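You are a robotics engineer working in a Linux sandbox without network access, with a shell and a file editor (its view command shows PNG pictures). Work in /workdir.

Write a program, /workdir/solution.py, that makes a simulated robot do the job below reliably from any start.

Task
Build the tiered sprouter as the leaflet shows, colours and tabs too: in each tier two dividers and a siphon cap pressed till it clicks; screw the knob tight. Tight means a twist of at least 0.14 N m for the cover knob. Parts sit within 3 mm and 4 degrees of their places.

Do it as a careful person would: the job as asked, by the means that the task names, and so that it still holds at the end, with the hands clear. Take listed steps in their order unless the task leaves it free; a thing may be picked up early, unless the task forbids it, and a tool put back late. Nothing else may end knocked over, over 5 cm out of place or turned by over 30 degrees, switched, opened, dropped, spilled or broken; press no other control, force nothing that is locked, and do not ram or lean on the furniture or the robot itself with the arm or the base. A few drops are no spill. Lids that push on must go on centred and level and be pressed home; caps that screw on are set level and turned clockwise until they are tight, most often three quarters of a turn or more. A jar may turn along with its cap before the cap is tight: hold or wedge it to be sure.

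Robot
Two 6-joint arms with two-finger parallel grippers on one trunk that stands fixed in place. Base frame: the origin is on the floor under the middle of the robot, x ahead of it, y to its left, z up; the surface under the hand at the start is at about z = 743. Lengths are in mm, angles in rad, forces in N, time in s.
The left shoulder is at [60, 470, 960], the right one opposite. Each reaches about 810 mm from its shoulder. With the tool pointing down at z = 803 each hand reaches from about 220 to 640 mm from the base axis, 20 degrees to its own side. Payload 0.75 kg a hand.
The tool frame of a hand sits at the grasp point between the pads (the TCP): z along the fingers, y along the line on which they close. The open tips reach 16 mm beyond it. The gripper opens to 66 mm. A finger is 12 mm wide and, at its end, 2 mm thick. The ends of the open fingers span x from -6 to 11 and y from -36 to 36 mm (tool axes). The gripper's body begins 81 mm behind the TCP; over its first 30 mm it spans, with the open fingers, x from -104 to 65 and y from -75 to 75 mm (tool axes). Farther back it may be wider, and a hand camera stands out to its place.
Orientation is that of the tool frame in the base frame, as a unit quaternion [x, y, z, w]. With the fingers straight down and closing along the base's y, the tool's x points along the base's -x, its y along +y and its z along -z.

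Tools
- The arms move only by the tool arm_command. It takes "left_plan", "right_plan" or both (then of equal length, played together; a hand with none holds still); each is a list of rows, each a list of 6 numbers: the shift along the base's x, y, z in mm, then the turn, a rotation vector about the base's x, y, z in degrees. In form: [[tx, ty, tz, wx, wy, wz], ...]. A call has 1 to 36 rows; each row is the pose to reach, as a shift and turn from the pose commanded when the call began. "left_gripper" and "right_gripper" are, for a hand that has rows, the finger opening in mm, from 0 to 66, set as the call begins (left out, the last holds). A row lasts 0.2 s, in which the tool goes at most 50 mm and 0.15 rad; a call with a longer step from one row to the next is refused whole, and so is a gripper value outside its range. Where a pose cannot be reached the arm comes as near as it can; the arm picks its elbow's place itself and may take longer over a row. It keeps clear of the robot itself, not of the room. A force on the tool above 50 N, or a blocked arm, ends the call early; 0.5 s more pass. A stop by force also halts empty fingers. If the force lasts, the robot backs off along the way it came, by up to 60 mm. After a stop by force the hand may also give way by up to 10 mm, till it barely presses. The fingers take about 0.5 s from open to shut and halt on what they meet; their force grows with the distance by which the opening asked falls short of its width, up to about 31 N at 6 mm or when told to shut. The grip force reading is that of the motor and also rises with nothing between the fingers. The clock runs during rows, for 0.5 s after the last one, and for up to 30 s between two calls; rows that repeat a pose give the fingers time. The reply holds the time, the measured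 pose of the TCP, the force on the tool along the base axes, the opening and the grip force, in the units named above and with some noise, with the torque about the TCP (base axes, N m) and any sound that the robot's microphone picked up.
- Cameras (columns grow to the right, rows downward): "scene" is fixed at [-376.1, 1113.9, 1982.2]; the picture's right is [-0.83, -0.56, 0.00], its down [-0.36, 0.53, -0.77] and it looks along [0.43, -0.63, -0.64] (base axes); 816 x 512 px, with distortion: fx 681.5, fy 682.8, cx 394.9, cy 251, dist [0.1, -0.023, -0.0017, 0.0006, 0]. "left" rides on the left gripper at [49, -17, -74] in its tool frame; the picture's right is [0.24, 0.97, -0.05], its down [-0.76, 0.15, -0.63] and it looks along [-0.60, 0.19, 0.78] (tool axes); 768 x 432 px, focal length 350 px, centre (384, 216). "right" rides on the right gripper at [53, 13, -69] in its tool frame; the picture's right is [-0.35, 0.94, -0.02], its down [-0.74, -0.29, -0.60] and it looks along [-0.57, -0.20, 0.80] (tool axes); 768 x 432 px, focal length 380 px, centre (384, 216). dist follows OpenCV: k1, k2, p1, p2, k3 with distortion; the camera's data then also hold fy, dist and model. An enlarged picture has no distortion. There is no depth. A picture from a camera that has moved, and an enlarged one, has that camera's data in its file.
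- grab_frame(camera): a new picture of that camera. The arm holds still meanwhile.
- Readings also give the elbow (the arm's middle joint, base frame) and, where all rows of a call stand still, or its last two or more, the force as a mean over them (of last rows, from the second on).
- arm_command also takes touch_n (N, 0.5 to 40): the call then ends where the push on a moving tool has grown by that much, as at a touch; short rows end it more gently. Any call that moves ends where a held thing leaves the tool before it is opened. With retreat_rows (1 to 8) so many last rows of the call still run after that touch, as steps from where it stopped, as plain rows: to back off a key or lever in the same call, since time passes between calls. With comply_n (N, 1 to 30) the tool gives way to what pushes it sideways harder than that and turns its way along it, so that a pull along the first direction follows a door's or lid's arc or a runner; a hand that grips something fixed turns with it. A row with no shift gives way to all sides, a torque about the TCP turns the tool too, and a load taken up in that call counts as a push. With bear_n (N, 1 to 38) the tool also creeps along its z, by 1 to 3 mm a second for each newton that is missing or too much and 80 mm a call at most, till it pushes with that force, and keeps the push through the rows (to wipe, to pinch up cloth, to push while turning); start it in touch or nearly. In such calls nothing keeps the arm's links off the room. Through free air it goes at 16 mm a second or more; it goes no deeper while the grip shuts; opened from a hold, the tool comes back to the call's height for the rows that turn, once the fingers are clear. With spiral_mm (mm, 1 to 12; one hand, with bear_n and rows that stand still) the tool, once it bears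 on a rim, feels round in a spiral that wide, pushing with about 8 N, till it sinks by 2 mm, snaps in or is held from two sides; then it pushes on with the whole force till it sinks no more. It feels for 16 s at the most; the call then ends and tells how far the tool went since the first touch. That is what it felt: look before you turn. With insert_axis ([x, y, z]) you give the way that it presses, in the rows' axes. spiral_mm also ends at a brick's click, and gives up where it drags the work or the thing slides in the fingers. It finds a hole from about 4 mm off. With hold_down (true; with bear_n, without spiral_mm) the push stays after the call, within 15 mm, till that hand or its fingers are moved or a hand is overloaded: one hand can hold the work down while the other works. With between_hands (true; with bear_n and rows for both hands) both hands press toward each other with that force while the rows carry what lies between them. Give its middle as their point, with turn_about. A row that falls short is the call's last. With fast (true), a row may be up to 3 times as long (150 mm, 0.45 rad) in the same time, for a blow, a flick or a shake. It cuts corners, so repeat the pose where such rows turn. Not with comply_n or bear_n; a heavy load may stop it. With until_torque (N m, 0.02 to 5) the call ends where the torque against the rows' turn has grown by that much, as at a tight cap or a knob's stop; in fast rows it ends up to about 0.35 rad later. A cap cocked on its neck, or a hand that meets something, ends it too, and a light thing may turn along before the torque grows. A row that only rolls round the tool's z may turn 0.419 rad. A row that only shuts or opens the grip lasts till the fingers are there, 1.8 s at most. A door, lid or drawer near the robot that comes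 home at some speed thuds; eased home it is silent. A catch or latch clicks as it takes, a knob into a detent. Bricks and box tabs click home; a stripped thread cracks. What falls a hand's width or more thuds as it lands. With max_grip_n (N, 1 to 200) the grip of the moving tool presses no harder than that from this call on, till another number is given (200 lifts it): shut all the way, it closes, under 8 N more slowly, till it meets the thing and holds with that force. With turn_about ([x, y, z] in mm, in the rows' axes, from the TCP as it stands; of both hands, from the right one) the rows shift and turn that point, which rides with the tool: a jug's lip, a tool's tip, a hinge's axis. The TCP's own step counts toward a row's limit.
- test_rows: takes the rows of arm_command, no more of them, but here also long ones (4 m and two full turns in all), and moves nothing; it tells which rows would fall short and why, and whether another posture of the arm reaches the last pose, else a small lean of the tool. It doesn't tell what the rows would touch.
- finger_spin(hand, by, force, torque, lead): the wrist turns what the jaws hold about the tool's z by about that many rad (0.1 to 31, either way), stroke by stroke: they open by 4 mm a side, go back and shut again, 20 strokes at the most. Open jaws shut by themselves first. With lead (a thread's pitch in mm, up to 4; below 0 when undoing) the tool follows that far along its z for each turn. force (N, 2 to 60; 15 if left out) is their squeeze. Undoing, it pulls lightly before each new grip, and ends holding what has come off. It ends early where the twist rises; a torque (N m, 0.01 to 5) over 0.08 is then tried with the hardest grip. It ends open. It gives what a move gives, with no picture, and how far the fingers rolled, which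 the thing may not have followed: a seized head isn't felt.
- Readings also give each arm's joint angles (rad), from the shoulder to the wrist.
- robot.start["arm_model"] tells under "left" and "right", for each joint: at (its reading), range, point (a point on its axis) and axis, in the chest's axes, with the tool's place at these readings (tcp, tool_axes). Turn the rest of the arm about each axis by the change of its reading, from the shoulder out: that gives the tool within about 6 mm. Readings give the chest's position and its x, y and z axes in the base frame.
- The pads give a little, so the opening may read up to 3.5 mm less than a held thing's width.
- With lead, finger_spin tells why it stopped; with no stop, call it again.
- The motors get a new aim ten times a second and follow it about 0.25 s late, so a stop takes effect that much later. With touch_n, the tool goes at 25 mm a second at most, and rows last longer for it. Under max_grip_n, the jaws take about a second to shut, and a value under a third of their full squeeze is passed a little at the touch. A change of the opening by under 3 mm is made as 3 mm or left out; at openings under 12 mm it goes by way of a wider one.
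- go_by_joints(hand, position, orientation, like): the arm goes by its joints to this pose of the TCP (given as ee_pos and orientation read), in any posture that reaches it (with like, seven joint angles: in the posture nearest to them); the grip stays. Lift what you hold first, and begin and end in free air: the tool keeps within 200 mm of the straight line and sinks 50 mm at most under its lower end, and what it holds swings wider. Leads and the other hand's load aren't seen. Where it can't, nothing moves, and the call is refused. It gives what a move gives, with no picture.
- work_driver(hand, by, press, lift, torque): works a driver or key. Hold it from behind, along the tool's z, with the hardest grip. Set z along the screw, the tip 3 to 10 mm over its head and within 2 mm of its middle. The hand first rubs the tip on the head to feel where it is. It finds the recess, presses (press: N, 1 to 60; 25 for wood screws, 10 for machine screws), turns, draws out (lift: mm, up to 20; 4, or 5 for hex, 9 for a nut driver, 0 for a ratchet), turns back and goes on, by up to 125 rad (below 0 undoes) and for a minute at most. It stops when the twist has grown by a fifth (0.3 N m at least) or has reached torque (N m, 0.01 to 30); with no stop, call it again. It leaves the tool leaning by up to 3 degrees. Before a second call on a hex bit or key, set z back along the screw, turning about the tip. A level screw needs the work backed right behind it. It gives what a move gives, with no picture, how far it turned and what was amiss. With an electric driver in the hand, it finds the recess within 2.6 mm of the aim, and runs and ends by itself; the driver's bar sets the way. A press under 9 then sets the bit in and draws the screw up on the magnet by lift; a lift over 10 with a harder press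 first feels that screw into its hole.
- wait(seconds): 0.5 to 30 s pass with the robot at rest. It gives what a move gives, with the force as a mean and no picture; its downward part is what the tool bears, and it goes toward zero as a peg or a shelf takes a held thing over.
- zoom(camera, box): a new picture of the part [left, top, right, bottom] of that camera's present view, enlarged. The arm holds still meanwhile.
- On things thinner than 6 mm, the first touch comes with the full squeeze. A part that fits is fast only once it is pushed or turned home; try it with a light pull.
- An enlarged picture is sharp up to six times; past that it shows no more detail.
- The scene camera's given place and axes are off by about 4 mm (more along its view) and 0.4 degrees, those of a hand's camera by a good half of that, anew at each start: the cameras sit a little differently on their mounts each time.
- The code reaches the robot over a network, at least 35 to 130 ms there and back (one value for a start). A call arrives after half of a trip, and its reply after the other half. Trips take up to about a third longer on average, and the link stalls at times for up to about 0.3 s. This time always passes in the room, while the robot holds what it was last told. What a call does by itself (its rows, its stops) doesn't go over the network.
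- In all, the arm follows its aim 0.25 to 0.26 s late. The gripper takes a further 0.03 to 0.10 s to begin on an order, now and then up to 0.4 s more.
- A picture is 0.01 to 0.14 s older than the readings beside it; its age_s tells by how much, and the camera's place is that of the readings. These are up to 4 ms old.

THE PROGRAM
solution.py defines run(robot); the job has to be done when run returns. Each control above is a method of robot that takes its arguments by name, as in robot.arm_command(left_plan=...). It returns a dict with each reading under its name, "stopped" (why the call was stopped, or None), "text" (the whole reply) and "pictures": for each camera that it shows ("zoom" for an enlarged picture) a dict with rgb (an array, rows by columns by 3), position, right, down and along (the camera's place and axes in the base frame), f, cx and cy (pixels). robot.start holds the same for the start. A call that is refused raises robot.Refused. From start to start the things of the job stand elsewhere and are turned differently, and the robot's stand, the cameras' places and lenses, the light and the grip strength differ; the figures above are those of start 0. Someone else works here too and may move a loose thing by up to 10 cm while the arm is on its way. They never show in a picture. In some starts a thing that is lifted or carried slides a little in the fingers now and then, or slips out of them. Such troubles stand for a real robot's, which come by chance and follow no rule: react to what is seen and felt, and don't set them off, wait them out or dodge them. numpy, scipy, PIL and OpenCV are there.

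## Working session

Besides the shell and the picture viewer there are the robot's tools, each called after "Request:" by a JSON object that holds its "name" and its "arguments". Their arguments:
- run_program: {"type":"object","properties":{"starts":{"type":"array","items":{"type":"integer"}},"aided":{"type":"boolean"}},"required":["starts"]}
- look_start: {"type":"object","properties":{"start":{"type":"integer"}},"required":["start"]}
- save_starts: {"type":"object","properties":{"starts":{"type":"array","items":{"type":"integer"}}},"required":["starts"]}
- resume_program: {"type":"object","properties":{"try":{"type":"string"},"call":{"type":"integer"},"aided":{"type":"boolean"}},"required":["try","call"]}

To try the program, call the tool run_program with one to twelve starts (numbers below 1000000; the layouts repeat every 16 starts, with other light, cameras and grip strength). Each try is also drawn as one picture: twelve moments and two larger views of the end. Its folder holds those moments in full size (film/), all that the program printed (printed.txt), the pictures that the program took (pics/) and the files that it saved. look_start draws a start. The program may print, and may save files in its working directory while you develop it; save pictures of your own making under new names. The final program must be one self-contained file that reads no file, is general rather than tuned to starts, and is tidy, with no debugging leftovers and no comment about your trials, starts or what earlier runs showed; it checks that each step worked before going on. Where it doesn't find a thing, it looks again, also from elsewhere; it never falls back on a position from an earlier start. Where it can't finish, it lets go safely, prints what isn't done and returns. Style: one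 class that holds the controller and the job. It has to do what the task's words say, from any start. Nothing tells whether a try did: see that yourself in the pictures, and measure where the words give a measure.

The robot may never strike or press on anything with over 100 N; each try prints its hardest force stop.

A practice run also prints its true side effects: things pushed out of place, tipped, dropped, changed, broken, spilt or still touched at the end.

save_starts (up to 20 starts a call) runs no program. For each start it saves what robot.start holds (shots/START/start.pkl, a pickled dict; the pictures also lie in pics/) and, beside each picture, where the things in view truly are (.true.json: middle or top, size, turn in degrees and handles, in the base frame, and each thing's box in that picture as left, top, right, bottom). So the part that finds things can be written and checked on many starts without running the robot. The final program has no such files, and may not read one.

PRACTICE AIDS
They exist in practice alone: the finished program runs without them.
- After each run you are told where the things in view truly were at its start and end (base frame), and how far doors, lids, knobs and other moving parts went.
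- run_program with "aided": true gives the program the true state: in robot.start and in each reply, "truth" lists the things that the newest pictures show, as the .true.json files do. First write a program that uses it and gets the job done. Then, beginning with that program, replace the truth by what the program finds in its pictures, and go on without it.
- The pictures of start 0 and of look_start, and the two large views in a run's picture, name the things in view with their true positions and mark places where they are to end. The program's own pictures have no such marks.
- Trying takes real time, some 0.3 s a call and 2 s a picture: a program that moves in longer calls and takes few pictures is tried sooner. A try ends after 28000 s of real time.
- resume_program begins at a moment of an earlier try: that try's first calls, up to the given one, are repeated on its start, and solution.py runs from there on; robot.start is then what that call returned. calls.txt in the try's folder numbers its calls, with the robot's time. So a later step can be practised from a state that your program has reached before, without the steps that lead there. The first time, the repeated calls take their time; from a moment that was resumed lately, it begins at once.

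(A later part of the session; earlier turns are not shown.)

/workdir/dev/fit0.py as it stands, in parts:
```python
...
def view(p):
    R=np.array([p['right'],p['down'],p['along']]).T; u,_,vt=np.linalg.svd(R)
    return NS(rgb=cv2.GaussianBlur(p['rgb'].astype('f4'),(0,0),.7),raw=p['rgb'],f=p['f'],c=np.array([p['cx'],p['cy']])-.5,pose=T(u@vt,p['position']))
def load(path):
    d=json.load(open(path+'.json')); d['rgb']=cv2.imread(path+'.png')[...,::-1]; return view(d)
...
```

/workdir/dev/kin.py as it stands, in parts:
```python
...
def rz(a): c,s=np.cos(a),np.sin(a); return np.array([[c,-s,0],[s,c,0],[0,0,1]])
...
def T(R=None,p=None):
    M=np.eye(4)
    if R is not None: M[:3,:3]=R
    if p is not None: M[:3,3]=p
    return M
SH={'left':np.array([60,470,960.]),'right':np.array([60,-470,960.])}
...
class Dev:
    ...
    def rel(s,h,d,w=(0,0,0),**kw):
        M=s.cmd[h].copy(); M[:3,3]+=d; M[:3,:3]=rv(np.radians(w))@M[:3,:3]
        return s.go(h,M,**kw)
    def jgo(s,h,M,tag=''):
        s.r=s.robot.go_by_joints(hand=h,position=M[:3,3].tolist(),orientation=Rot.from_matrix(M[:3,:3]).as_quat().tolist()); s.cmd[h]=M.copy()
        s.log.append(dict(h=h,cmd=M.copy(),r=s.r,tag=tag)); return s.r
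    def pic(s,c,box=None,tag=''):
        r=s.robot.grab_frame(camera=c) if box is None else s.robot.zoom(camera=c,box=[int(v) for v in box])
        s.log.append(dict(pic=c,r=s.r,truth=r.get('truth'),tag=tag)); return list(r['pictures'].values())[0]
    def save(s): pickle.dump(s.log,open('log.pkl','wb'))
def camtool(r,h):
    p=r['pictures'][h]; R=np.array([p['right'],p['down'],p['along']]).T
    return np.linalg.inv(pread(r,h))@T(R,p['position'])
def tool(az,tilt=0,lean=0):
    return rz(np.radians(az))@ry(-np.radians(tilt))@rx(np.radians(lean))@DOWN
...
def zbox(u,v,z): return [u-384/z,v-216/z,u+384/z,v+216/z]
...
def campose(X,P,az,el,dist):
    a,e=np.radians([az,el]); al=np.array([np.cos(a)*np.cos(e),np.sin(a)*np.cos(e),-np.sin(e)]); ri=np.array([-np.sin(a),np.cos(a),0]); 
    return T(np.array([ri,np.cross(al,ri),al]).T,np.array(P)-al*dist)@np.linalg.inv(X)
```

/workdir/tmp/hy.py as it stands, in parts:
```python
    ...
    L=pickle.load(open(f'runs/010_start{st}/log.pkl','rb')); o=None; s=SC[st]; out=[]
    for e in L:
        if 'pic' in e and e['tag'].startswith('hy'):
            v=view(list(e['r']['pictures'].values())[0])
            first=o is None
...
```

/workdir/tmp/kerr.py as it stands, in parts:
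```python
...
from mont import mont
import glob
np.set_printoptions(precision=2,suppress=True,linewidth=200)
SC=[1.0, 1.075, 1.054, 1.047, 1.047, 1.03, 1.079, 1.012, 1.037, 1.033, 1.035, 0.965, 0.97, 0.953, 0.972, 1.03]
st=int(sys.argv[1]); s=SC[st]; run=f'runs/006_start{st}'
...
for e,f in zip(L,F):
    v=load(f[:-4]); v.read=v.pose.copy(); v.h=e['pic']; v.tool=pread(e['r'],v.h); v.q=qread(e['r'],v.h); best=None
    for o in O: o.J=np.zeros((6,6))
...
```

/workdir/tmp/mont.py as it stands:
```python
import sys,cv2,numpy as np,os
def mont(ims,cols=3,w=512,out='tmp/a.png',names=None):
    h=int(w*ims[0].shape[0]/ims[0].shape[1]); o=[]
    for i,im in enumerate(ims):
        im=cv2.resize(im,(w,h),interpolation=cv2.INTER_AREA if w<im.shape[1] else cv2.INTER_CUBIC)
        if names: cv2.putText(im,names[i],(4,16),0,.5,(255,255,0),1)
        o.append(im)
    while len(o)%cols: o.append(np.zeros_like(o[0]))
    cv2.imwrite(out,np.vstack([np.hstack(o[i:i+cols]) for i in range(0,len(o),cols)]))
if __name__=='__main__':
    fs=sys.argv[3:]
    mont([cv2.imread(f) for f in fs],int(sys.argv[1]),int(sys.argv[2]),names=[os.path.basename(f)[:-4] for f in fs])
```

```bash
cd /workdir; python3 - <<'E'
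s=open('tmp/hy.py').read()
s=s.replace("    for e in L:\n        if 'pic' in e and","    import glob\n    for e,f in zip([e for e in L if 'pic' in e],sorted(glob.glob(f'runs/010_start{st}/pics/*.png'))[3:]):\n        if 'pic' in e and").replace("view(list(e['r']['pictures'].values())[0])","load(f[:-4])")
open('tmp/hy.py','w').write(s)
E
python3 tmp/hy.py
```

```text
0 support 0.8237655377802323
  j 0 hyst [-0.26, 0.05, 0.26, -0.23, 0.18, -0.7] range [-0.6 -0.2  0.2 -1.2  1.3 -0. ]
  j 1 hyst [-0.04, -0.18, -0.14, -1.05, 0.29, 0.3] range [ 0.1 -0.3 -0.  -2.5  0.6  1. ]
  j 2 hyst [-0.04, -0.33, -0.36, -0.31, 0.58, -0.38] range [-0.2 -0.6 -0.3 -1.7  0.1  1. ]
  j 3 hyst [-0.29, 0.18, -0.23, -0.02, 0.26, 0.92] range [-0.4  0.6 -0.   2.3  2.1  1.3]
  j 4 hyst [0.11, -0.47, -0.11, -0.62, 0.74, -0.16] range [-0.6 -0.5  0.1 -3.2  1.3  0.2]
  j 5 hyst [0.09, 0.04, -0.01, -0.24, 0.18, 0.44] range [ 0.2 -0.2 -0.2  1.4  0.1  0.5]
[[278.4, 278.9, 875.0], [278.4, 278.9, 875.0], [278.4, 278.9, 875.0]]
l [1.2 2.7] hi [ 2.  17.6 21.2  2.   0.6  2. ] lo [-3.   1.6 -3.8 -2.  -4.4 -3. ] settle [ 0.  0. -2.  0.  0. -2.] [0. 0. 0. 0. 0. 0.]
l [4.1 2.7] hi [ 2.  34.8 10.9  2.   8.8  2. ] lo [-0.   1.8 -1.1 -2.   1.8  3. ] settle [-2.  0. -3.  0.  0. -2.] [0. 3. 0. 3. 2. 0.]
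l [6.3 2.9] hi [ 4.  47.   9.1 -2.   7.3  9. ] lo [-2.  10.  -7.9 -5.   3.3  3. ] settle [ 0.  0. -2.  0.  0.  0.] [1. 0. 0. 0. 0. 0.]
l [7.8 2.9] hi [ 2.  47.7 24.  -0.  -1.3  4. ] lo [-2.   5.7  1.  -5.  -1.3 -3. ] settle [-2. -3. -1.  0. -3. -2.] [0. 0. 2. 0. 0. 0.]
l [5.6 2.8] hi [ 2.  40.1 11.8  4.   0.6  4. ] lo [-0.   5.1 -0.2 -7.  -2.4 -0. ] settle [-2. -5.  0.  0. -4.  0.] [0. 0. 0. 2. 0. 2.]
r [1.3 2.8] hi [-0.  19.6 15.2  4.   4.6  2. ] lo [ 3.  -3.4 -1.8 -7.  -4.4  2. ] settle [-1.  0. -1.  0.  0. -2.] [0. 2. 0. 0. 1. 0.]
r [4.1 2.7] hi [ 4.  31.8 16.9  0.   2.8  2. ] lo [-2.   1.8 -1.1 -2.  -4.2 -2. ] settle [ 0. -1.  0. -3. -4.  0.] [0. 0. 0. 3. 0. 0.]
r [6.3 2.9] hi [ 4.  43.  11.1  0.   7.3  4. ] lo [-3.   5.  -2.9 -2.  -1.7 -5. ] settle [ 0.  0. -2.  0.  0.  0.] [2. 1. 0. 0. 4. 1.]
r [7.9 2.9] hi [ 2.  51.7  3.   2.   7.7  0. ] lo [-2.   4.7 11.  -2.  -8.3 -3. ] settle [-2.  0.  0.  0. -2. -2.] [0. 0. 2. 0. 0. 0.]
r [5.5 2.8] hi [ 4.  38.1 18.8 -0.   5.6  7. ] lo [-2.   2.1  0.8 -2.  -4.4 -2. ] settle [ 0.  0. -2. -3. -1. -2.] [0. 0. 0. 0. 0. 0.]
1 support 0.7725016252576653
  j 0 hyst [-0.11, 0.25, -0.02, 0.75, 0.29, 0.52] range [-0.5 -0.3  0.2 -1.8  1.3  0.4]
  j 1 hyst [0.62, -0.68, -0.36, -2.22, -0.21, -0.64] range [ 1.4 -0.8  0.6 -0.3 -0.3  0.1]
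  j 2 hyst [-0.16, -0.16, -0.34, -0.7, -0.03, -0.53] range [ 0.1 -0.5 -0.2  0.3  0.1  0.3]
  j 3 hyst [0.1, -0.04, 0.18, -0.29, 0.01, 0.17] range [ 0.2  1.  -0.   1.4  0.5  2.2]
  j 4 hyst [-0.11, -0.2, 0.02, -0.4, 0.2, -0.1] range [-0.2 -0.2  0.2 -0.6  0.8  0.2]
  j 5 hyst [0.01, -0.18, -0.35, -0.11, 0.11, 0.19] range [ 0.4 -0.   0.2  1.3 -0.6 -0.1]
[[429.6, 189.3, 854.7], [429.6, 189.3, 854.7], [429.6, 189.3, 854.7]]
l [1.3 2.7] hi [ 2.  22.6 14.2  0.   0.6  7. ] lo [-12.   -8.4   5.2  -5.   -4.4 -10. ] settle [-2.  0.  0.  0.  0.  0.] [1. 0. 3. 0. 0. 2.]
l [4.1 2.7] hi [ 2.  31.8 14.9  2.   4.8 -0. ] lo [-3.   3.8 -3.1 -0.  -4.2 -5. ] settle [ 0.  0. -4.  0.  0.  0.] [0. 0. 0. 0. 0. 0.]
l [6.3 2.9] hi [ 5.  43.  11.1  0.   7.3  5. ] lo [-2.   8.  -4.9 -2.   0.3 -2. ] settle [ 0.  0. -2.  0.  0.  0.] [1. 0. 4. 0. 0. 0.]
l [7.9 2.9] hi [ 4.  58.7 -4.  -0.  10.7  4. ] lo [ 2.   7.7 15.  -5.  -7.3  3. ] settle [0. 0. 0. 0. 0. 0.] [0. 1. 0. 0. 1. 0.]
l [5.6 2.8] hi [ 2.  40.1  9.8  7.   7.6  2. ] lo [-3.   7.1 -9.2 -2.   4.6 -0. ] settle [-2.  0. -2.  0.  0.  0.] [0. 0. 2. 0. 0. 0.]
r [1.3 2.7] hi [-0.  22.6 15.2  5.   0.6 -2. ] lo [ 3.  -3.4 -0.8 -3.  -3.4  3. ] settle [ 0. -2.  0.  0. -3.  0.] [1. 0. 0. 0. 0. 0.]
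r [4.1 2.7] hi [ 4.  38.8  9.9  2.   4.8  2. ] lo [-2.  -0.2 -1.1 -5.  -4.2 -3. ] settle [ 0. -2. -2.  0. -2.  0.] [3. 0. 3. 0. 0. 3.]
r [6.3 2.9] hi [ 4.  47.  11.1  0.   9.3  4. ] lo [-3.   3.  -0.9 -2.  -1.7 -7. ] settle [0. 0. 0. 0. 0. 0.] [0. 0. 2. 0. 0. 0.]
r [7.9 2.9] hi [ 2.  56.7  6.   2.   3.7 -3. ] lo [-3.   2.7 11.  -3.  -8.3 -7. ] settle [ 0.  0. -1.  0.  0.  0.] [0. 0. 0. 0. 0. 0.]
r [5.6 2.8] hi [ 2.  42.1 11.8  4.   9.6  0. ] lo [ 0.   7.1 -7.2 -5.   4.6  0. ] settle [ 0.  0.  0.  0. -2. -2.] [0. 0. 0. 0. 0. 0.]
2 support 0.8064019804095472
  j 0 hyst [-0.0, 0.18, 0.01, 0.11, -0.6, 0.22] range [ 0.7  0.3  0.5  1.4 -1.3 -0.2]
  j 1 hyst [-0.22, 0.59, -0.21, 0.2, 0.04, 0.62] range [-0.2  0.9  0.  -0.  -0.5  1.8]
  j 2 hyst [-0.28, 0.59, 0.01, -0.17, -0.17, -0.18] range [-0.8  0.9 -0.  -0.8 -0.6  0.9]
  j 3 hyst [-0.04, -0.15, 0.1, 0.13, -0.02, 0.03] range [-0.3 -0.1 -0.2  1.4  0.2  0.7]
  j 4 hyst [0.11, 0.0, -0.01, 0.4, -0.3, -0.35] range [ 0.3 -0.6  0.  -2.6 -1.3 -0.8]
  j 5 hyst [0.03, 0.11, 0.19, 0.53, 0.1, 0.05] range [-0.1  0.  -0.2 -0.4  0.1 -0.4]
[[265.5, -285.4, 902.3], [265.5, -285.4, 902.3], [265.5, -285.4, 902.3]]
l [1.3 2.8] hi [ 7.  20.6 12.2 -2.   9.6  9. ] lo [-7.  -7.4  1.2 -0.  -6.4 -9. ] settle [-3.  0. -3.  0.  0. -2.] [0. 4. 0. 0. 1. 0.]
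l [4.1 2.7] hi [ 4.  32.8 16.9  2.   2.8  2. ] lo [-2.   1.8 -1.1 -3.  -4.2 -2. ] settle [ 0.  0. -2.  0.  0.  0.] [0. 2. 0. 0. 3. 2.]
l [6.3 2.9] hi [ 2.  45.  13.1  4.  10.3  5. ] lo [-3.   5.  -2.9 -2.  -3.7 -7. ] settle [ 0.  0. -6. -2.  0.  0.] [0. 0. 2. 2. 0. 0.]
l [7.9 2.9] hi [ 2.  51.7  8.   2.   3.7  2. ] lo [-3.   5.7  6.  -0.  -1.3 -3. ] settle [ 0.  0.  0. -3.  0. -1.] [0. 0. 0. 2. 0. 0.]
l [5.6 2.8] hi [ 4.  42.1 15.8 -2.   5.6  2. ] lo [-3.   2.1  2.8 -2.  -6.4 -2. ] settle [0. 0. 0. 0. 0. 0.] [0. 0. 0. 3. 2. 2.]
r [1.2 2.7] hi [ 9.  17.6 17.2 -2.   5.6  9. ] lo [-5.  -8.4  1.2 -3.  -4.4 -7. ] settle [-4. -3. -2. -1. -2. -2.] [1. 0. 3. 2. 0. 2.]
r [4.  2.8] hi [ 4.  29.8 14.9  0.   4.8  4. ] lo [-2.   1.8 -1.1 -5.  -4.2 -2. ] settle [ 0. -1.  0.  0. -2.  0.] [0. 0. 4. 2. 0. 0.]
r [6.3 2.9] hi [ 4.  43.  15.1  0.   5.3  7. ] lo [-3.   5.   0.1  0.  -4.7 -9. ] settle [-2.  0.  0.  0. -2.  0.] [0. 0. 2. 0. 0. 0.]
r [7.8 2.9] hi [ 2.  46.7 22.   2.   1.7  7. ] lo [ -3.    2.7  18.   -2.  -10.3  -2. ] settle [ 0.  0. -7.  0.  0.  0.] [0. 0. 0. 1. 0. 0.]
r [5.6 2.8] hi [ 2.  42.1  9.8  2.   9.6  0. ] lo [-2.   3.1  0.8 -2.  -8.4  0. ] settle [ 0. -5.  0.  0. -5. -1.] [0. 0. 6. 2. 0. 0.]
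13 support 0.8263454957508192
  j 0 hyst [0.06, -0.22, -0.01, 0.1, -0.8, -0.51] range [ 0.6 -0.6  0.5 -0.6 -1.4 -0. ]
  j 1 hyst [0.37, 1.2, 0.35, 0.9, -0.67, 1.72] range [ 0.7  2.1 -0.2  2.  -1.4  3.5]
  j 2 hyst [0.22, 0.54, -0.04, -0.25, -0.61, 0.97] range [ 1.2  1.7  0.7  2.1 -1.8  4. ]
  j 3 hyst [0.11, -0.01, 0.03, -0.31, -0.09, 0.09] range [-0.1 -0.6 -0.1 -0.5  1.  -2.2]
  j 4 hyst [-0.14, 0.04, 0.11, -0.05, -0.16, -0.18] range [ 0.3  0.   0.2 -1.8 -0.2 -0.1]
  j 5 hyst [0.09, -0.08, -0.07, 0.05, -0.18, 0.47] range [-0.2  0.2  0.2  0.6  0.6  0.1]
[[279.4, 225.4, 866.3], [279.4, 225.4, 866.3], [279.4, 225.4, 866.3]]
l [1.3 2.8] hi [ 9.  20.6 14.2  0.   4.6  7. ] lo [ 2.  -3.4 -0.8 -3.  -4.4 -2. ] settle [ 0.  0. -3.  0.  0.  0.] [0. 2. 0. 0. 2. 1.]
l [4.1 2.7] hi [ 4.  32.8 14.9 -2.   6.8  5. ] lo [-3.   4.8 -6.1 -3.   1.8 -3. ] settle [0. 0. 0. 0. 0. 0.] [2. 0. 0. 0. 0. 0.]
l [6.3 2.9] hi [ 2.  43.  21.1  2.  -3.7  9. ] lo [-0.  -1.   7.1 -2.  -6.7  3. ] settle [-2.  0.  0.  0. -1.  0.] [2. 0. 3. 0. 0. 0.]
l [7.8 2.9] hi [  2.   39.7  27.    2.  -10.3   2. ] lo [-2.  12.7 -4.  -2.   1.7  2. ] settle [-2.  0.  0.  0. -6.  0.] [ 0.  1. -4.  0.  3.  0.]
l [5.6 2.8] hi [ 5.  49.1 -2.2 -2.  11.6  4. ] lo [-2.   9.1 -9.2 -3.  -1.4 -2. ] settle [ 0. -2.  0. -5. -6.  0.] [0. 4. 0. 0. 4. 0.]
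r [1.3 2.7] hi [14.  22.6 14.2 -3.   7.6 18. ] lo [ 3.  -7.4 -0.8 -5.  -1.4  2. ] settle [ 0.  0.  0. -3. -1.  0.] [0. 1. 0. 0. 0. 1.]
r [4.1 2.7] hi [ 4.  32.8 12.9  4.   4.8 -2. ] lo [ 0.   3.8 -6.1 -3.   2.8  2. ] settle [ 0. -2. -2.  0. -2.  0.] [2. 2. 0. 2. 2. 0.]
r [6.3 2.9] hi [ 4.  43.  16.1  0.   5.3  5. ] lo [ 0.   6.   7.1 -3.  -6.7  2. ] settle [0. 0. 0. 0. 0. 0.] [ 2.  0.  0.  0.  0. 10.]
r [7.9 2.9] hi [ 2.  49.7 10.   7.   7.7  0. ] lo [ 0.  11.7 -3.  -5.   5.7  0. ] settle [ 0.  2.  0. -2.  0.  0.] [0. 0. 0. 0. 0. 0.]
r [5.5 2.8] hi [ 2.  35.1 25.8  2.  -2.4  5. ] lo [-3.   3.1  2.8 -3.  -2.4 -7. ] settle [ 0.  0. -2.  0.  0. -2.] [0. 0. 2. 0. 0. 0.]
```

```bash
cd /workdir; ls runs/007_start0/pics/*.png | tail -n +28 | xargs -n1 basename | tr '\n' ' '; python3 tmp/mont.py 3 640 $(ls runs/007_start0/pics/*zoom.png | tail -n +15 | head -15)
```

```text
060_zoom.png 061_zoom.png 066_right.png 067_zoom.png 068_zoom.png 073_right.png 074_zoom.png 075_zoom.png 079_right.png 080_zoom.png 081_zoom.png 
```

View /workdir/tmp/a.png

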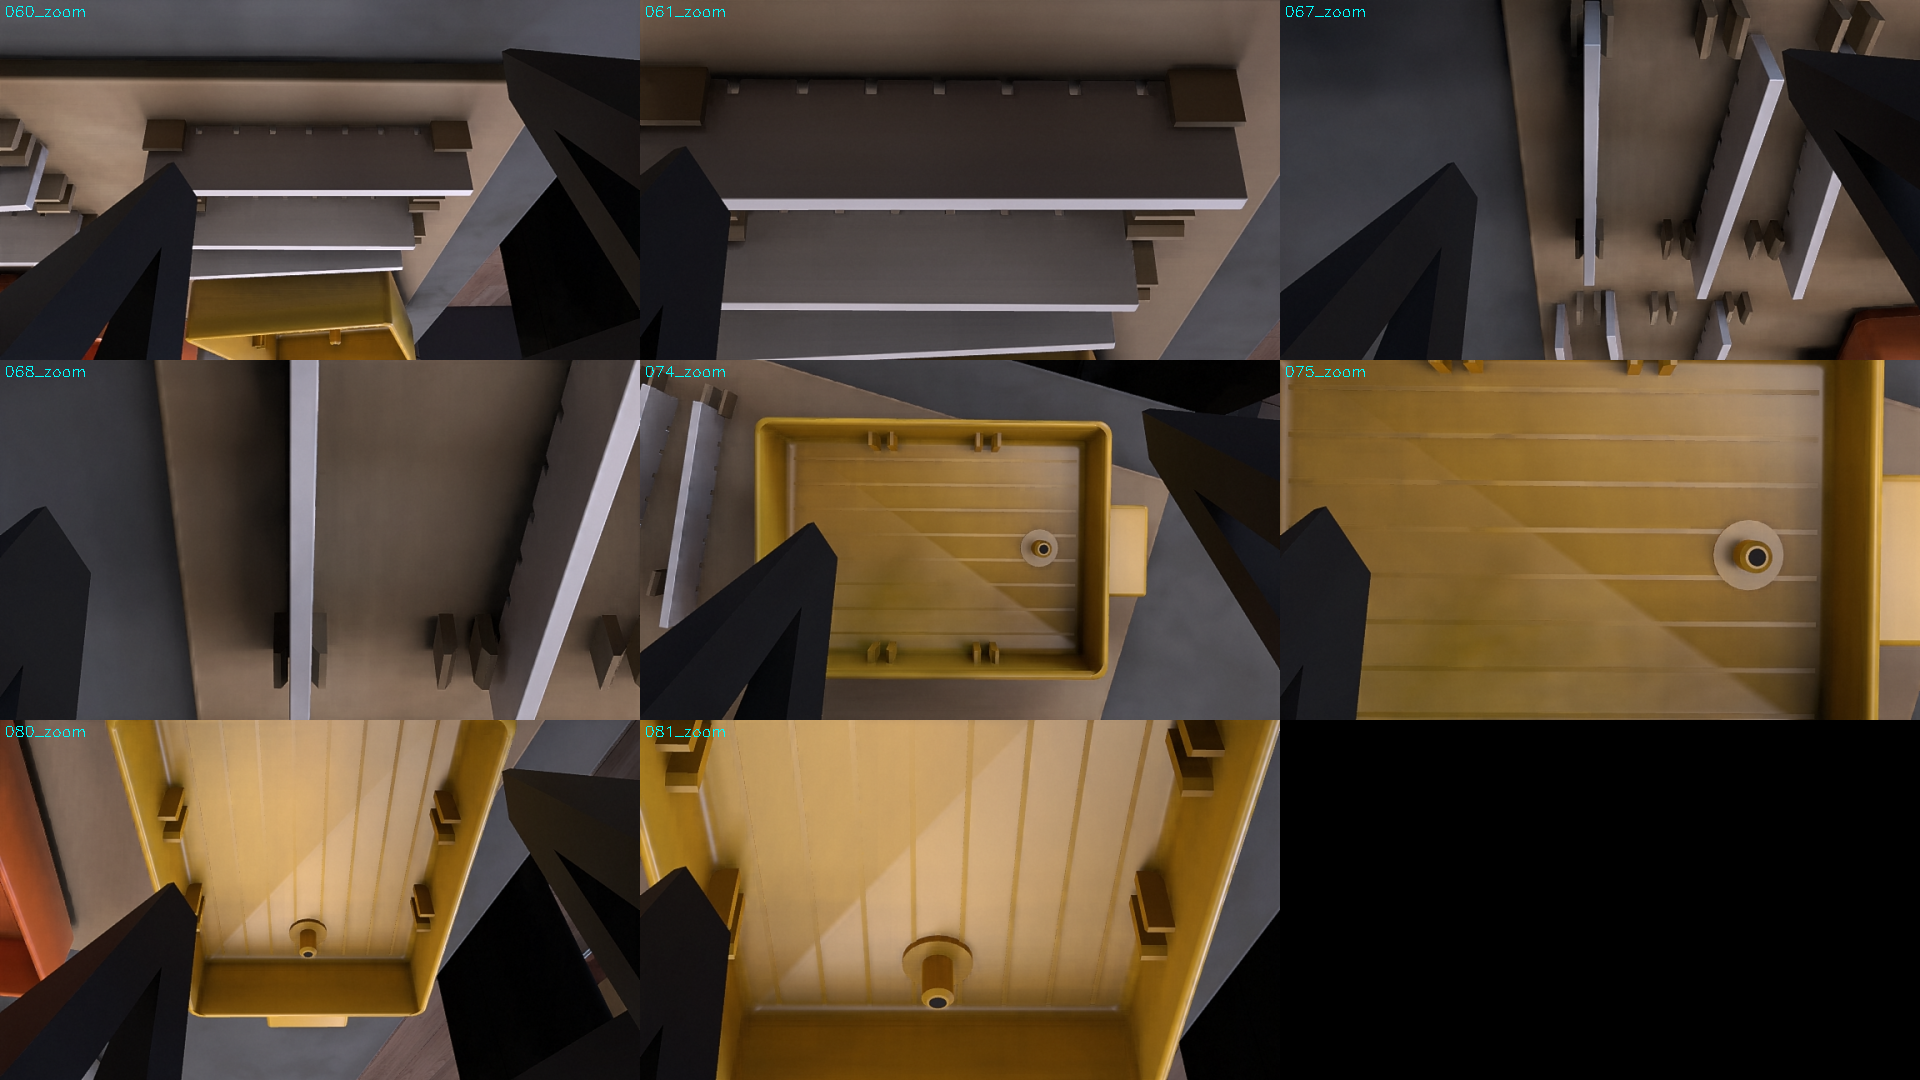

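```bash
cd /workdir; cat dev/kin.py > solution.py; cat >> solution.py <<'E'
def run(robot):
    d=Dev(robot); X={h:camtool(robot.start,h) for h in SH}
    tr={t['name']:t for t in robot.start['truth']}
    c=np.array(tr['sprouter base']['centre'])
    for h in SH: d.jgo(h,T(tool(0),SH[h]+[300,0,60]))
    for h in SH:
        az=np.degrees(np.arctan2(*(c-SH[h])[1::-1]))
        for el,dist in ((35,270),(62,250)):
            d.jgo(h,campose(X[h],c,az,el,dist)); p=d.pic(h,zbox(384,216,1.7),tag='base')
        M=T(tool(az,10),c+[0,0,130]-rz(np.radians(az))@[70,0,0]); d.jgo(h,M)
        for g in (66,50,30,16,4,66):
            d.rel(h,[0,0,0],grip=g,hold=3); d.pic(h,tag='finger')
        d.jgo(h,T(tool(0),SH[h]+[300,0,60]))
    d.save()
E
```

```text
(no output)
```

Request:
{"name": "run_program", "arguments": {"starts": [0,1,2,13], "aided": true}}

```text
start 0: the program crashed; ended at 22 s after 23 calls; force stops 0; side effects: none; picture: runs/011_start0/film.png
truly, at the start (base frame, mm): sprouter base middle [462.0, 69.0, 765.0], turned 125.0 degrees; green tier middle [489.0, 279.0, 772.0], turned 101.0 degrees; bed divider middle [414.0, -337.0, 764.0], turned 106.0 degrees; bed divider middle [419.0, -367.0, 764.0], turned 97.0 degrees; yellow tier middle [376.0, -219.0, 772.0], turned 115.0 degrees; bed divider middle [417.0, -414.0, 764.0], turned 99.0 degrees; bed divider middle [555.0, -330.0, 764.0], turned 99.0 degrees; orange tier middle [534.0, -190.0, 772.0], turned -73.0 degrees; bed divider middle [554.0, -377.0, 764.0], turned 105.0 degrees; bed divider middle [570.0, -402.0, 764.0], turned 101.0 degrees; sprouter cover middle [358.0, 253.0, 767.0], turned -78.0 degrees; siphon cap middle [483.0, 399.0, 760.0], turned -14.0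 degrees; siphon cap middle [481.0, 463.0, 760.0], turned 129.0 degrees; siphon cap middle [340.0, 431.0, 760.0], turned -74.0 degrees; cover knob middle [285.0, 352.0, 761.0], turned -162.0 degrees; divider board middle [467.0, -269.0, 753.0], turned -81.0 degrees
truly, at the end (base frame, mm): sprouter base middle [462.0, 69.0, 765.0], turned 125.0 degrees; green tier middle [489.0, 279.0, 772.0], turned 101.0 degrees; bed divider middle [414.0, -337.0, 764.0], turned 106.0 degrees; bed divider middle [419.0, -367.0, 764.0], turned 97.0 degrees; yellow tier middle [376.0, -219.0, 772.0], turned 115.0 degrees; bed divider middle [417.0, -414.0, 764.0], turned 99.0 degrees; bed divider middle [555.0, -330.0, 764.0], turned 99.0 degrees; orange tier middle [534.0, -190.0, 772.0], turned -73.0 degrees; bed divider middle [554.0, -377.0, 764.0], turned 105.0 degrees; bed divider middle [570.0, -402.0, 764.0], turned 101.0 degrees; sprouter cover middle [358.0, 253.0, 767.0], turned -78.0 degrees; siphon cap middle [483.0, 399.0, 760.0], turned -14.0 degrees; siphon cap middle [481.0, 463.0, 760.0], turned 129.0 degrees; siphon cap middle [340.0, 431.0, 760.0], turned -74.0 degrees; cover knob middle [285.0, 352.0, 761.0], turned -162.0 degrees; divider board middle [467.0, -269.0, 753.0], turned -81.0 degrees
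Traceback (most recent call last):
  File "solution.py", line 81, in run
    d.jgo(h,campose(X[h],c,az,el,dist)); p=d.pic(h,zbox(384,216,1.7),tag='base')
    ~~~~~^^^^^^^^^^^^^^^^^^^^^^^^^^^^^^
  File "solution.py", line 52, in jgo
    s.r=s.robot.go_by_joints(hand=h,position=M[:3,3].tolist(),orientation=Rot.from_matrix(M[:3,:3]).as_quat().tolist()); s.cmd[h]=M.copy()
        ~~~~~~~~~~~~~~~~~~~~^^^^^^^^^^^^^^^^^^^^^^^^^^^^^^^^^^^^^^^^^^^^^^^^^^^^^^^^^^^^^^^^^^^^^^^^^^^^^^^^^^^^^^^^^^^
Refused: it found no way there; nothing moved

start 1: the program crashed; ended at 6 s after 5 calls; force stops 0; side effects: none; picture: runs/011_start1/film.png
truly, at the start (base frame, mm): sprouter base middle [415.0, -53.0, 753.0], turned 83.0 degrees; green tier middle [520.0, -262.0, 761.0], turned -85.0 degrees; bed divider middle [350.0, -413.0, 752.0], turned 71.0 degrees; bed divider middle [343.0, -463.0, 752.0], turned -95.0 degrees; yellow tier middle [370.0, -260.0, 761.0], turned 99.0 degrees; bed divider middle [350.0, -488.0, 752.0], turned 90.0 degrees; bed divider middle [493.0, -406.0, 752.0], turned 81.0 degrees; orange tier middle [365.0, 166.0, 760.0], turned 81.0 degrees; bed divider middle [526.0, -433.0, 752.0], turned 87.0 degrees; bed divider middle [523.0, -475.0, 752.0], turned 93.0 degrees; sprouter cover middle [507.0, 146.0, 755.0], turned -89.0 degrees; siphon cap middle [591.0, 253.0, 747.0], turned -144.0 degrees; siphon cap middle [563.0, 370.0, 739.0], turned -150.0 degrees; siphon cap middle [304.0, 371.0, 739.0], turned 166.0 degrees; cover knob middle [420.0, 372.0, 749.0], turned -33.0 degrees; divider board middle [428.0, -344.0, 741.0], turned -90.0 degrees
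truly, at the end (base frame, mm): sprouter base middle [415.0, -53.0, 753.0], turned 83.0 degrees; green tier middle [520.0, -262.0, 761.0], turned -85.0 degrees; bed divider middle [350.0, -413.0, 752.0], turned 71.0 degrees; bed divider middle [343.0, -463.0, 752.0], turned -95.0 degrees; yellow tier middle [370.0, -260.0, 761.0], turned 99.0 degrees; bed divider middle [350.0, -488.0, 752.0], turned 90.0 degrees; bed divider middle [493.0, -406.0, 752.0], turned 81.0 degrees; orange tier middle [365.0, 166.0, 760.0], turned 81.0 degrees; bed divider middle [526.0, -433.0, 752.0], turned 87.0 degrees; bed divider middle [523.0, -475.0, 752.0], turned 93.0 degrees; sprouter cover middle [507.0, 146.0, 755.0], turned -89.0 degrees; siphon cap middle [591.0, 253.0, 747.0], turned -144.0 degrees; siphon cap middle [563.0, 370.0, 739.0], turned -150.0 degrees; siphon cap middle [304.0, 371.0, 739.0], turned 166.0 degrees; cover knob middle [420.0, 372.0, 749.0], turned -33.0 degrees; siphon board middle [449.0, 211.0, 735.0], turned -99.0 degrees
Traceback (most recent call last):
  File "solution.py", line 81, in run
    d.jgo(h,campose(X[h],c,az,el,dist)); p=d.pic(h,zbox(384,216,1.7),tag='base')
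    ~~~~~^^^^^^^^^^^^^^^^^^^^^^^^^^^^^^
  File "solution.py", line 52, in jgo
    s.r=s.robot.go_by_joints(hand=h,position=M[:3,3].tolist(),orientation=Rot.from_matrix(M[:3,:3]).as_quat().tolist()); s.cmd[h]=M.copy()
        ~~~~~~~~~~~~~~~~~~~~^^^^^^^^^^^^^^^^^^^^^^^^^^^^^^^^^^^^^^^^^^^^^^^^^^^^^^^^^^^^^^^^^^^^^^^^^^^^^^^^^^^^^^^^^^^
Refused: it found no way there; nothing moved

start 2: the program crashed; ended at 6 s after 5 calls; force stops 0; side effects: none; picture: runs/011_start2/film.png
truly, at the start (base frame, mm): sprouter base middle [470.0, -48.0, 771.0], turned -127.0 degrees; green tier middle [545.0, 202.0, 778.0], turned 89.0 degrees; bed divider middle [338.0, -382.0, 770.0], turned 85.0 degrees; bed divider middle [329.0, -436.0, 770.0], turned 83.0 degrees; yellow tier middle [389.0, 207.0, 778.0], turned 88.0 degrees; bed divider middle [333.0, -472.0, 770.0], turned -117.0 degrees; bed divider middle [466.0, -419.0, 770.0], turned 93.0 degrees; orange tier middle [491.0, -285.0, 779.0], turned 73.0 degrees; bed divider middle [479.0, -454.0, 770.0], turned 83.0 degrees; bed divider middle [464.0, -505.0, 770.0], turned 85.0 degrees; sprouter cover middle [336.0, -271.0, 774.0], turned 85.0 degrees; siphon cap middle [604.0, 308.0, 765.0], turned -30.0 degrees; siphon cap middle [591.0, 350.0, 765.0], turned -24.0 degrees; siphon cap middle [455.0, 422.0, 758.0], turned -71.0 degrees; cover knob middle [335.0, 407.0, 759.0], turned -142.0 degrees; divider board middle [417.0, -341.0, 759.0], turned -97.0 degrees
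truly, at the end (base frame, mm): sprouter base middle [470.0, -48.0, 771.0], turned -127.0 degrees; green tier middle [545.0, 202.0, 778.0], turned 89.0 degrees; bed divider middle [338.0, -382.0, 770.0], turned 85.0 degrees; bed divider middle [329.0, -436.0, 770.0], turned 83.0 degrees; yellow tier middle [389.0, 207.0, 778.0], turned 88.0 degrees; bed divider middle [333.0, -472.0, 770.0], turned -117.0 degrees; bed divider middle [466.0, -419.0, 770.0], turned 93.0 degrees; orange tier middle [491.0, -285.0, 779.0], turned 73.0 degrees; bed divider middle [479.0, -454.0, 770.0], turned 83.0 degrees; bed divider middle [464.0, -505.0, 770.0], turned 85.0 degrees; sprouter cover middle [336.0, -271.0, 774.0], turned 85.0 degrees; siphon cap middle [604.0, 308.0, 765.0], turned -30.0 degrees; siphon cap middle [591.0, 350.0, 765.0], turned -24.0 degrees; siphon cap middle [455.0, 422.0, 758.0], turned -71.0 degrees; cover knob middle [335.0, 407.0, 759.0], turned -142.0 degrees; siphon board middle [474.0, 223.0, 753.0], turned -86.0 degrees
Traceback (most recent call last):
  File "solution.py", line 81, in run
    d.jgo(h,campose(X[h],c,az,el,dist)); p=d.pic(h,zbox(384,216,1.7),tag='base')
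    ~~~~~^^^^^^^^^^^^^^^^^^^^^^^^^^^^^^
  File "solution.py", line 52, in jgo
    s.r=s.robot.go_by_joints(hand=h,position=M[:3,3].tolist(),orientation=Rot.from_matrix(M[:3,:3]).as_quat().tolist()); s.cmd[h]=M.copy()
        ~~~~~~~~~~~~~~~~~~~~^^^^^^^^^^^^^^^^^^^^^^^^^^^^^^^^^^^^^^^^^^^^^^^^^^^^^^^^^^^^^^^^^^^^^^^^^^^^^^^^^^^^^^^^^^^
Refused: it found no way there; nothing moved

start 13: the program crashed; ended at 5 s after 5 calls; force stops 0; side effects: none; picture: runs/011_start13/film.png
truly, at the start (base frame, mm): sprouter base middle [445.0, -65.0, 759.0], turned -22.0 degrees; green tier middle [486.0, -264.0, 766.0], turned -79.0 degrees; bed divider middle [350.0, -395.0, 758.0], turned 86.0 degrees; bed divider middle [348.0, -425.0, 758.0], turned 93.0 degrees; yellow tier middle [520.0, 150.0, 767.0], turned 83.0 degrees; bed divider middle [313.0, -455.0, 758.0], turned 92.0 degrees; bed divider middle [464.0, -397.0, 758.0], turned 96.0 degrees; orange tier middle [353.0, -283.0, 766.0], turned 89.0 degrees; bed divider middle [489.0, -427.0, 758.0], turned 82.0 degrees; bed divider middle [451.0, -484.0, 758.0], turned 99.0 degrees; sprouter cover middle [364.0, 189.0, 762.0], turned 74.0 degrees; siphon cap middle [588.0, 313.0, 755.0], turned -179.0 degrees; siphon cap middle [553.0, 365.0, 755.0], turned 80.0 degrees; siphon cap middle [348.0, 381.0, 755.0], turned 63.0 degrees; cover knob middle [401.0, 392.0, 757.0], turned 21.0 degrees; siphon board middle [462.0, 224.0, 743.0], turned -98.0 degrees
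truly, at the end (base frame, mm): sprouter base middle [445.0, -65.0, 759.0], turned -22.0 degrees; green tier middle [486.0, -264.0, 766.0], turned -79.0 degrees; bed divider middle [350.0, -395.0, 758.0], turned 86.0 degrees; bed divider middle [348.0, -425.0, 758.0], turned 93.0 degrees; yellow tier middle [520.0, 150.0, 767.0], turned 83.0 degrees; bed divider middle [313.0, -455.0, 758.0], turned 92.0 degrees; bed divider middle [464.0, -397.0, 758.0], turned 96.0 degrees; orange tier middle [353.0, -283.0, 766.0], turned 89.0 degrees; bed divider middle [489.0, -427.0, 758.0], turned 82.0 degrees; bed divider middle [451.0, -484.0, 758.0], turned 99.0 degrees; sprouter cover middle [364.0, 189.0, 762.0], turned 74.0 degrees; siphon cap middle [588.0, 313.0, 755.0], turned -179.0 degrees; siphon cap middle [553.0, 365.0, 755.0], turned 80.0 degrees; siphon cap middle [348.0, 381.0, 755.0], turned 63.0 degrees; cover knob middle [401.0, 392.0, 757.0], turned 21.0 degrees; siphon board middle [462.0, 224.0, 743.0], turned -98.0 degrees
Traceback (most recent call last):
  File "solution.py", line 81, in run
    d.jgo(h,campose(X[h],c,az,el,dist)); p=d.pic(h,zbox(384,216,1.7),tag='base')
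    ~~~~~^^^^^^^^^^^^^^^^^^^^^^^^^^^^^^
  File "solution.py", line 52, in jgo
    s.r=s.robot.go_by_joints(hand=h,position=M[:3,3].tolist(),orientation=Rot.from_matrix(M[:3,:3]).as_quat().tolist()); s.cmd[h]=M.copy()
        ~~~~~~~~~~~~~~~~~~~~^^^^^^^^^^^^^^^^^^^^^^^^^^^^^^^^^^^^^^^^^^^^^^^^^^^^^^^^^^^^^^^^^^^^^^^^^^^^^^^^^^^^^^^^^^^
Refused: it found no way there; nothing moved
```

```bash
cd /workdir; python3 tmp/mont.py 4 480 runs/011_start*/pics/*zoom.png $(ls runs/011_start1/pics/*left.png | tail -n +3 | head -4) $(ls runs/011_start2/pics/*right.png | tail -n +3 | head -4)
```

```text
(no output)
```

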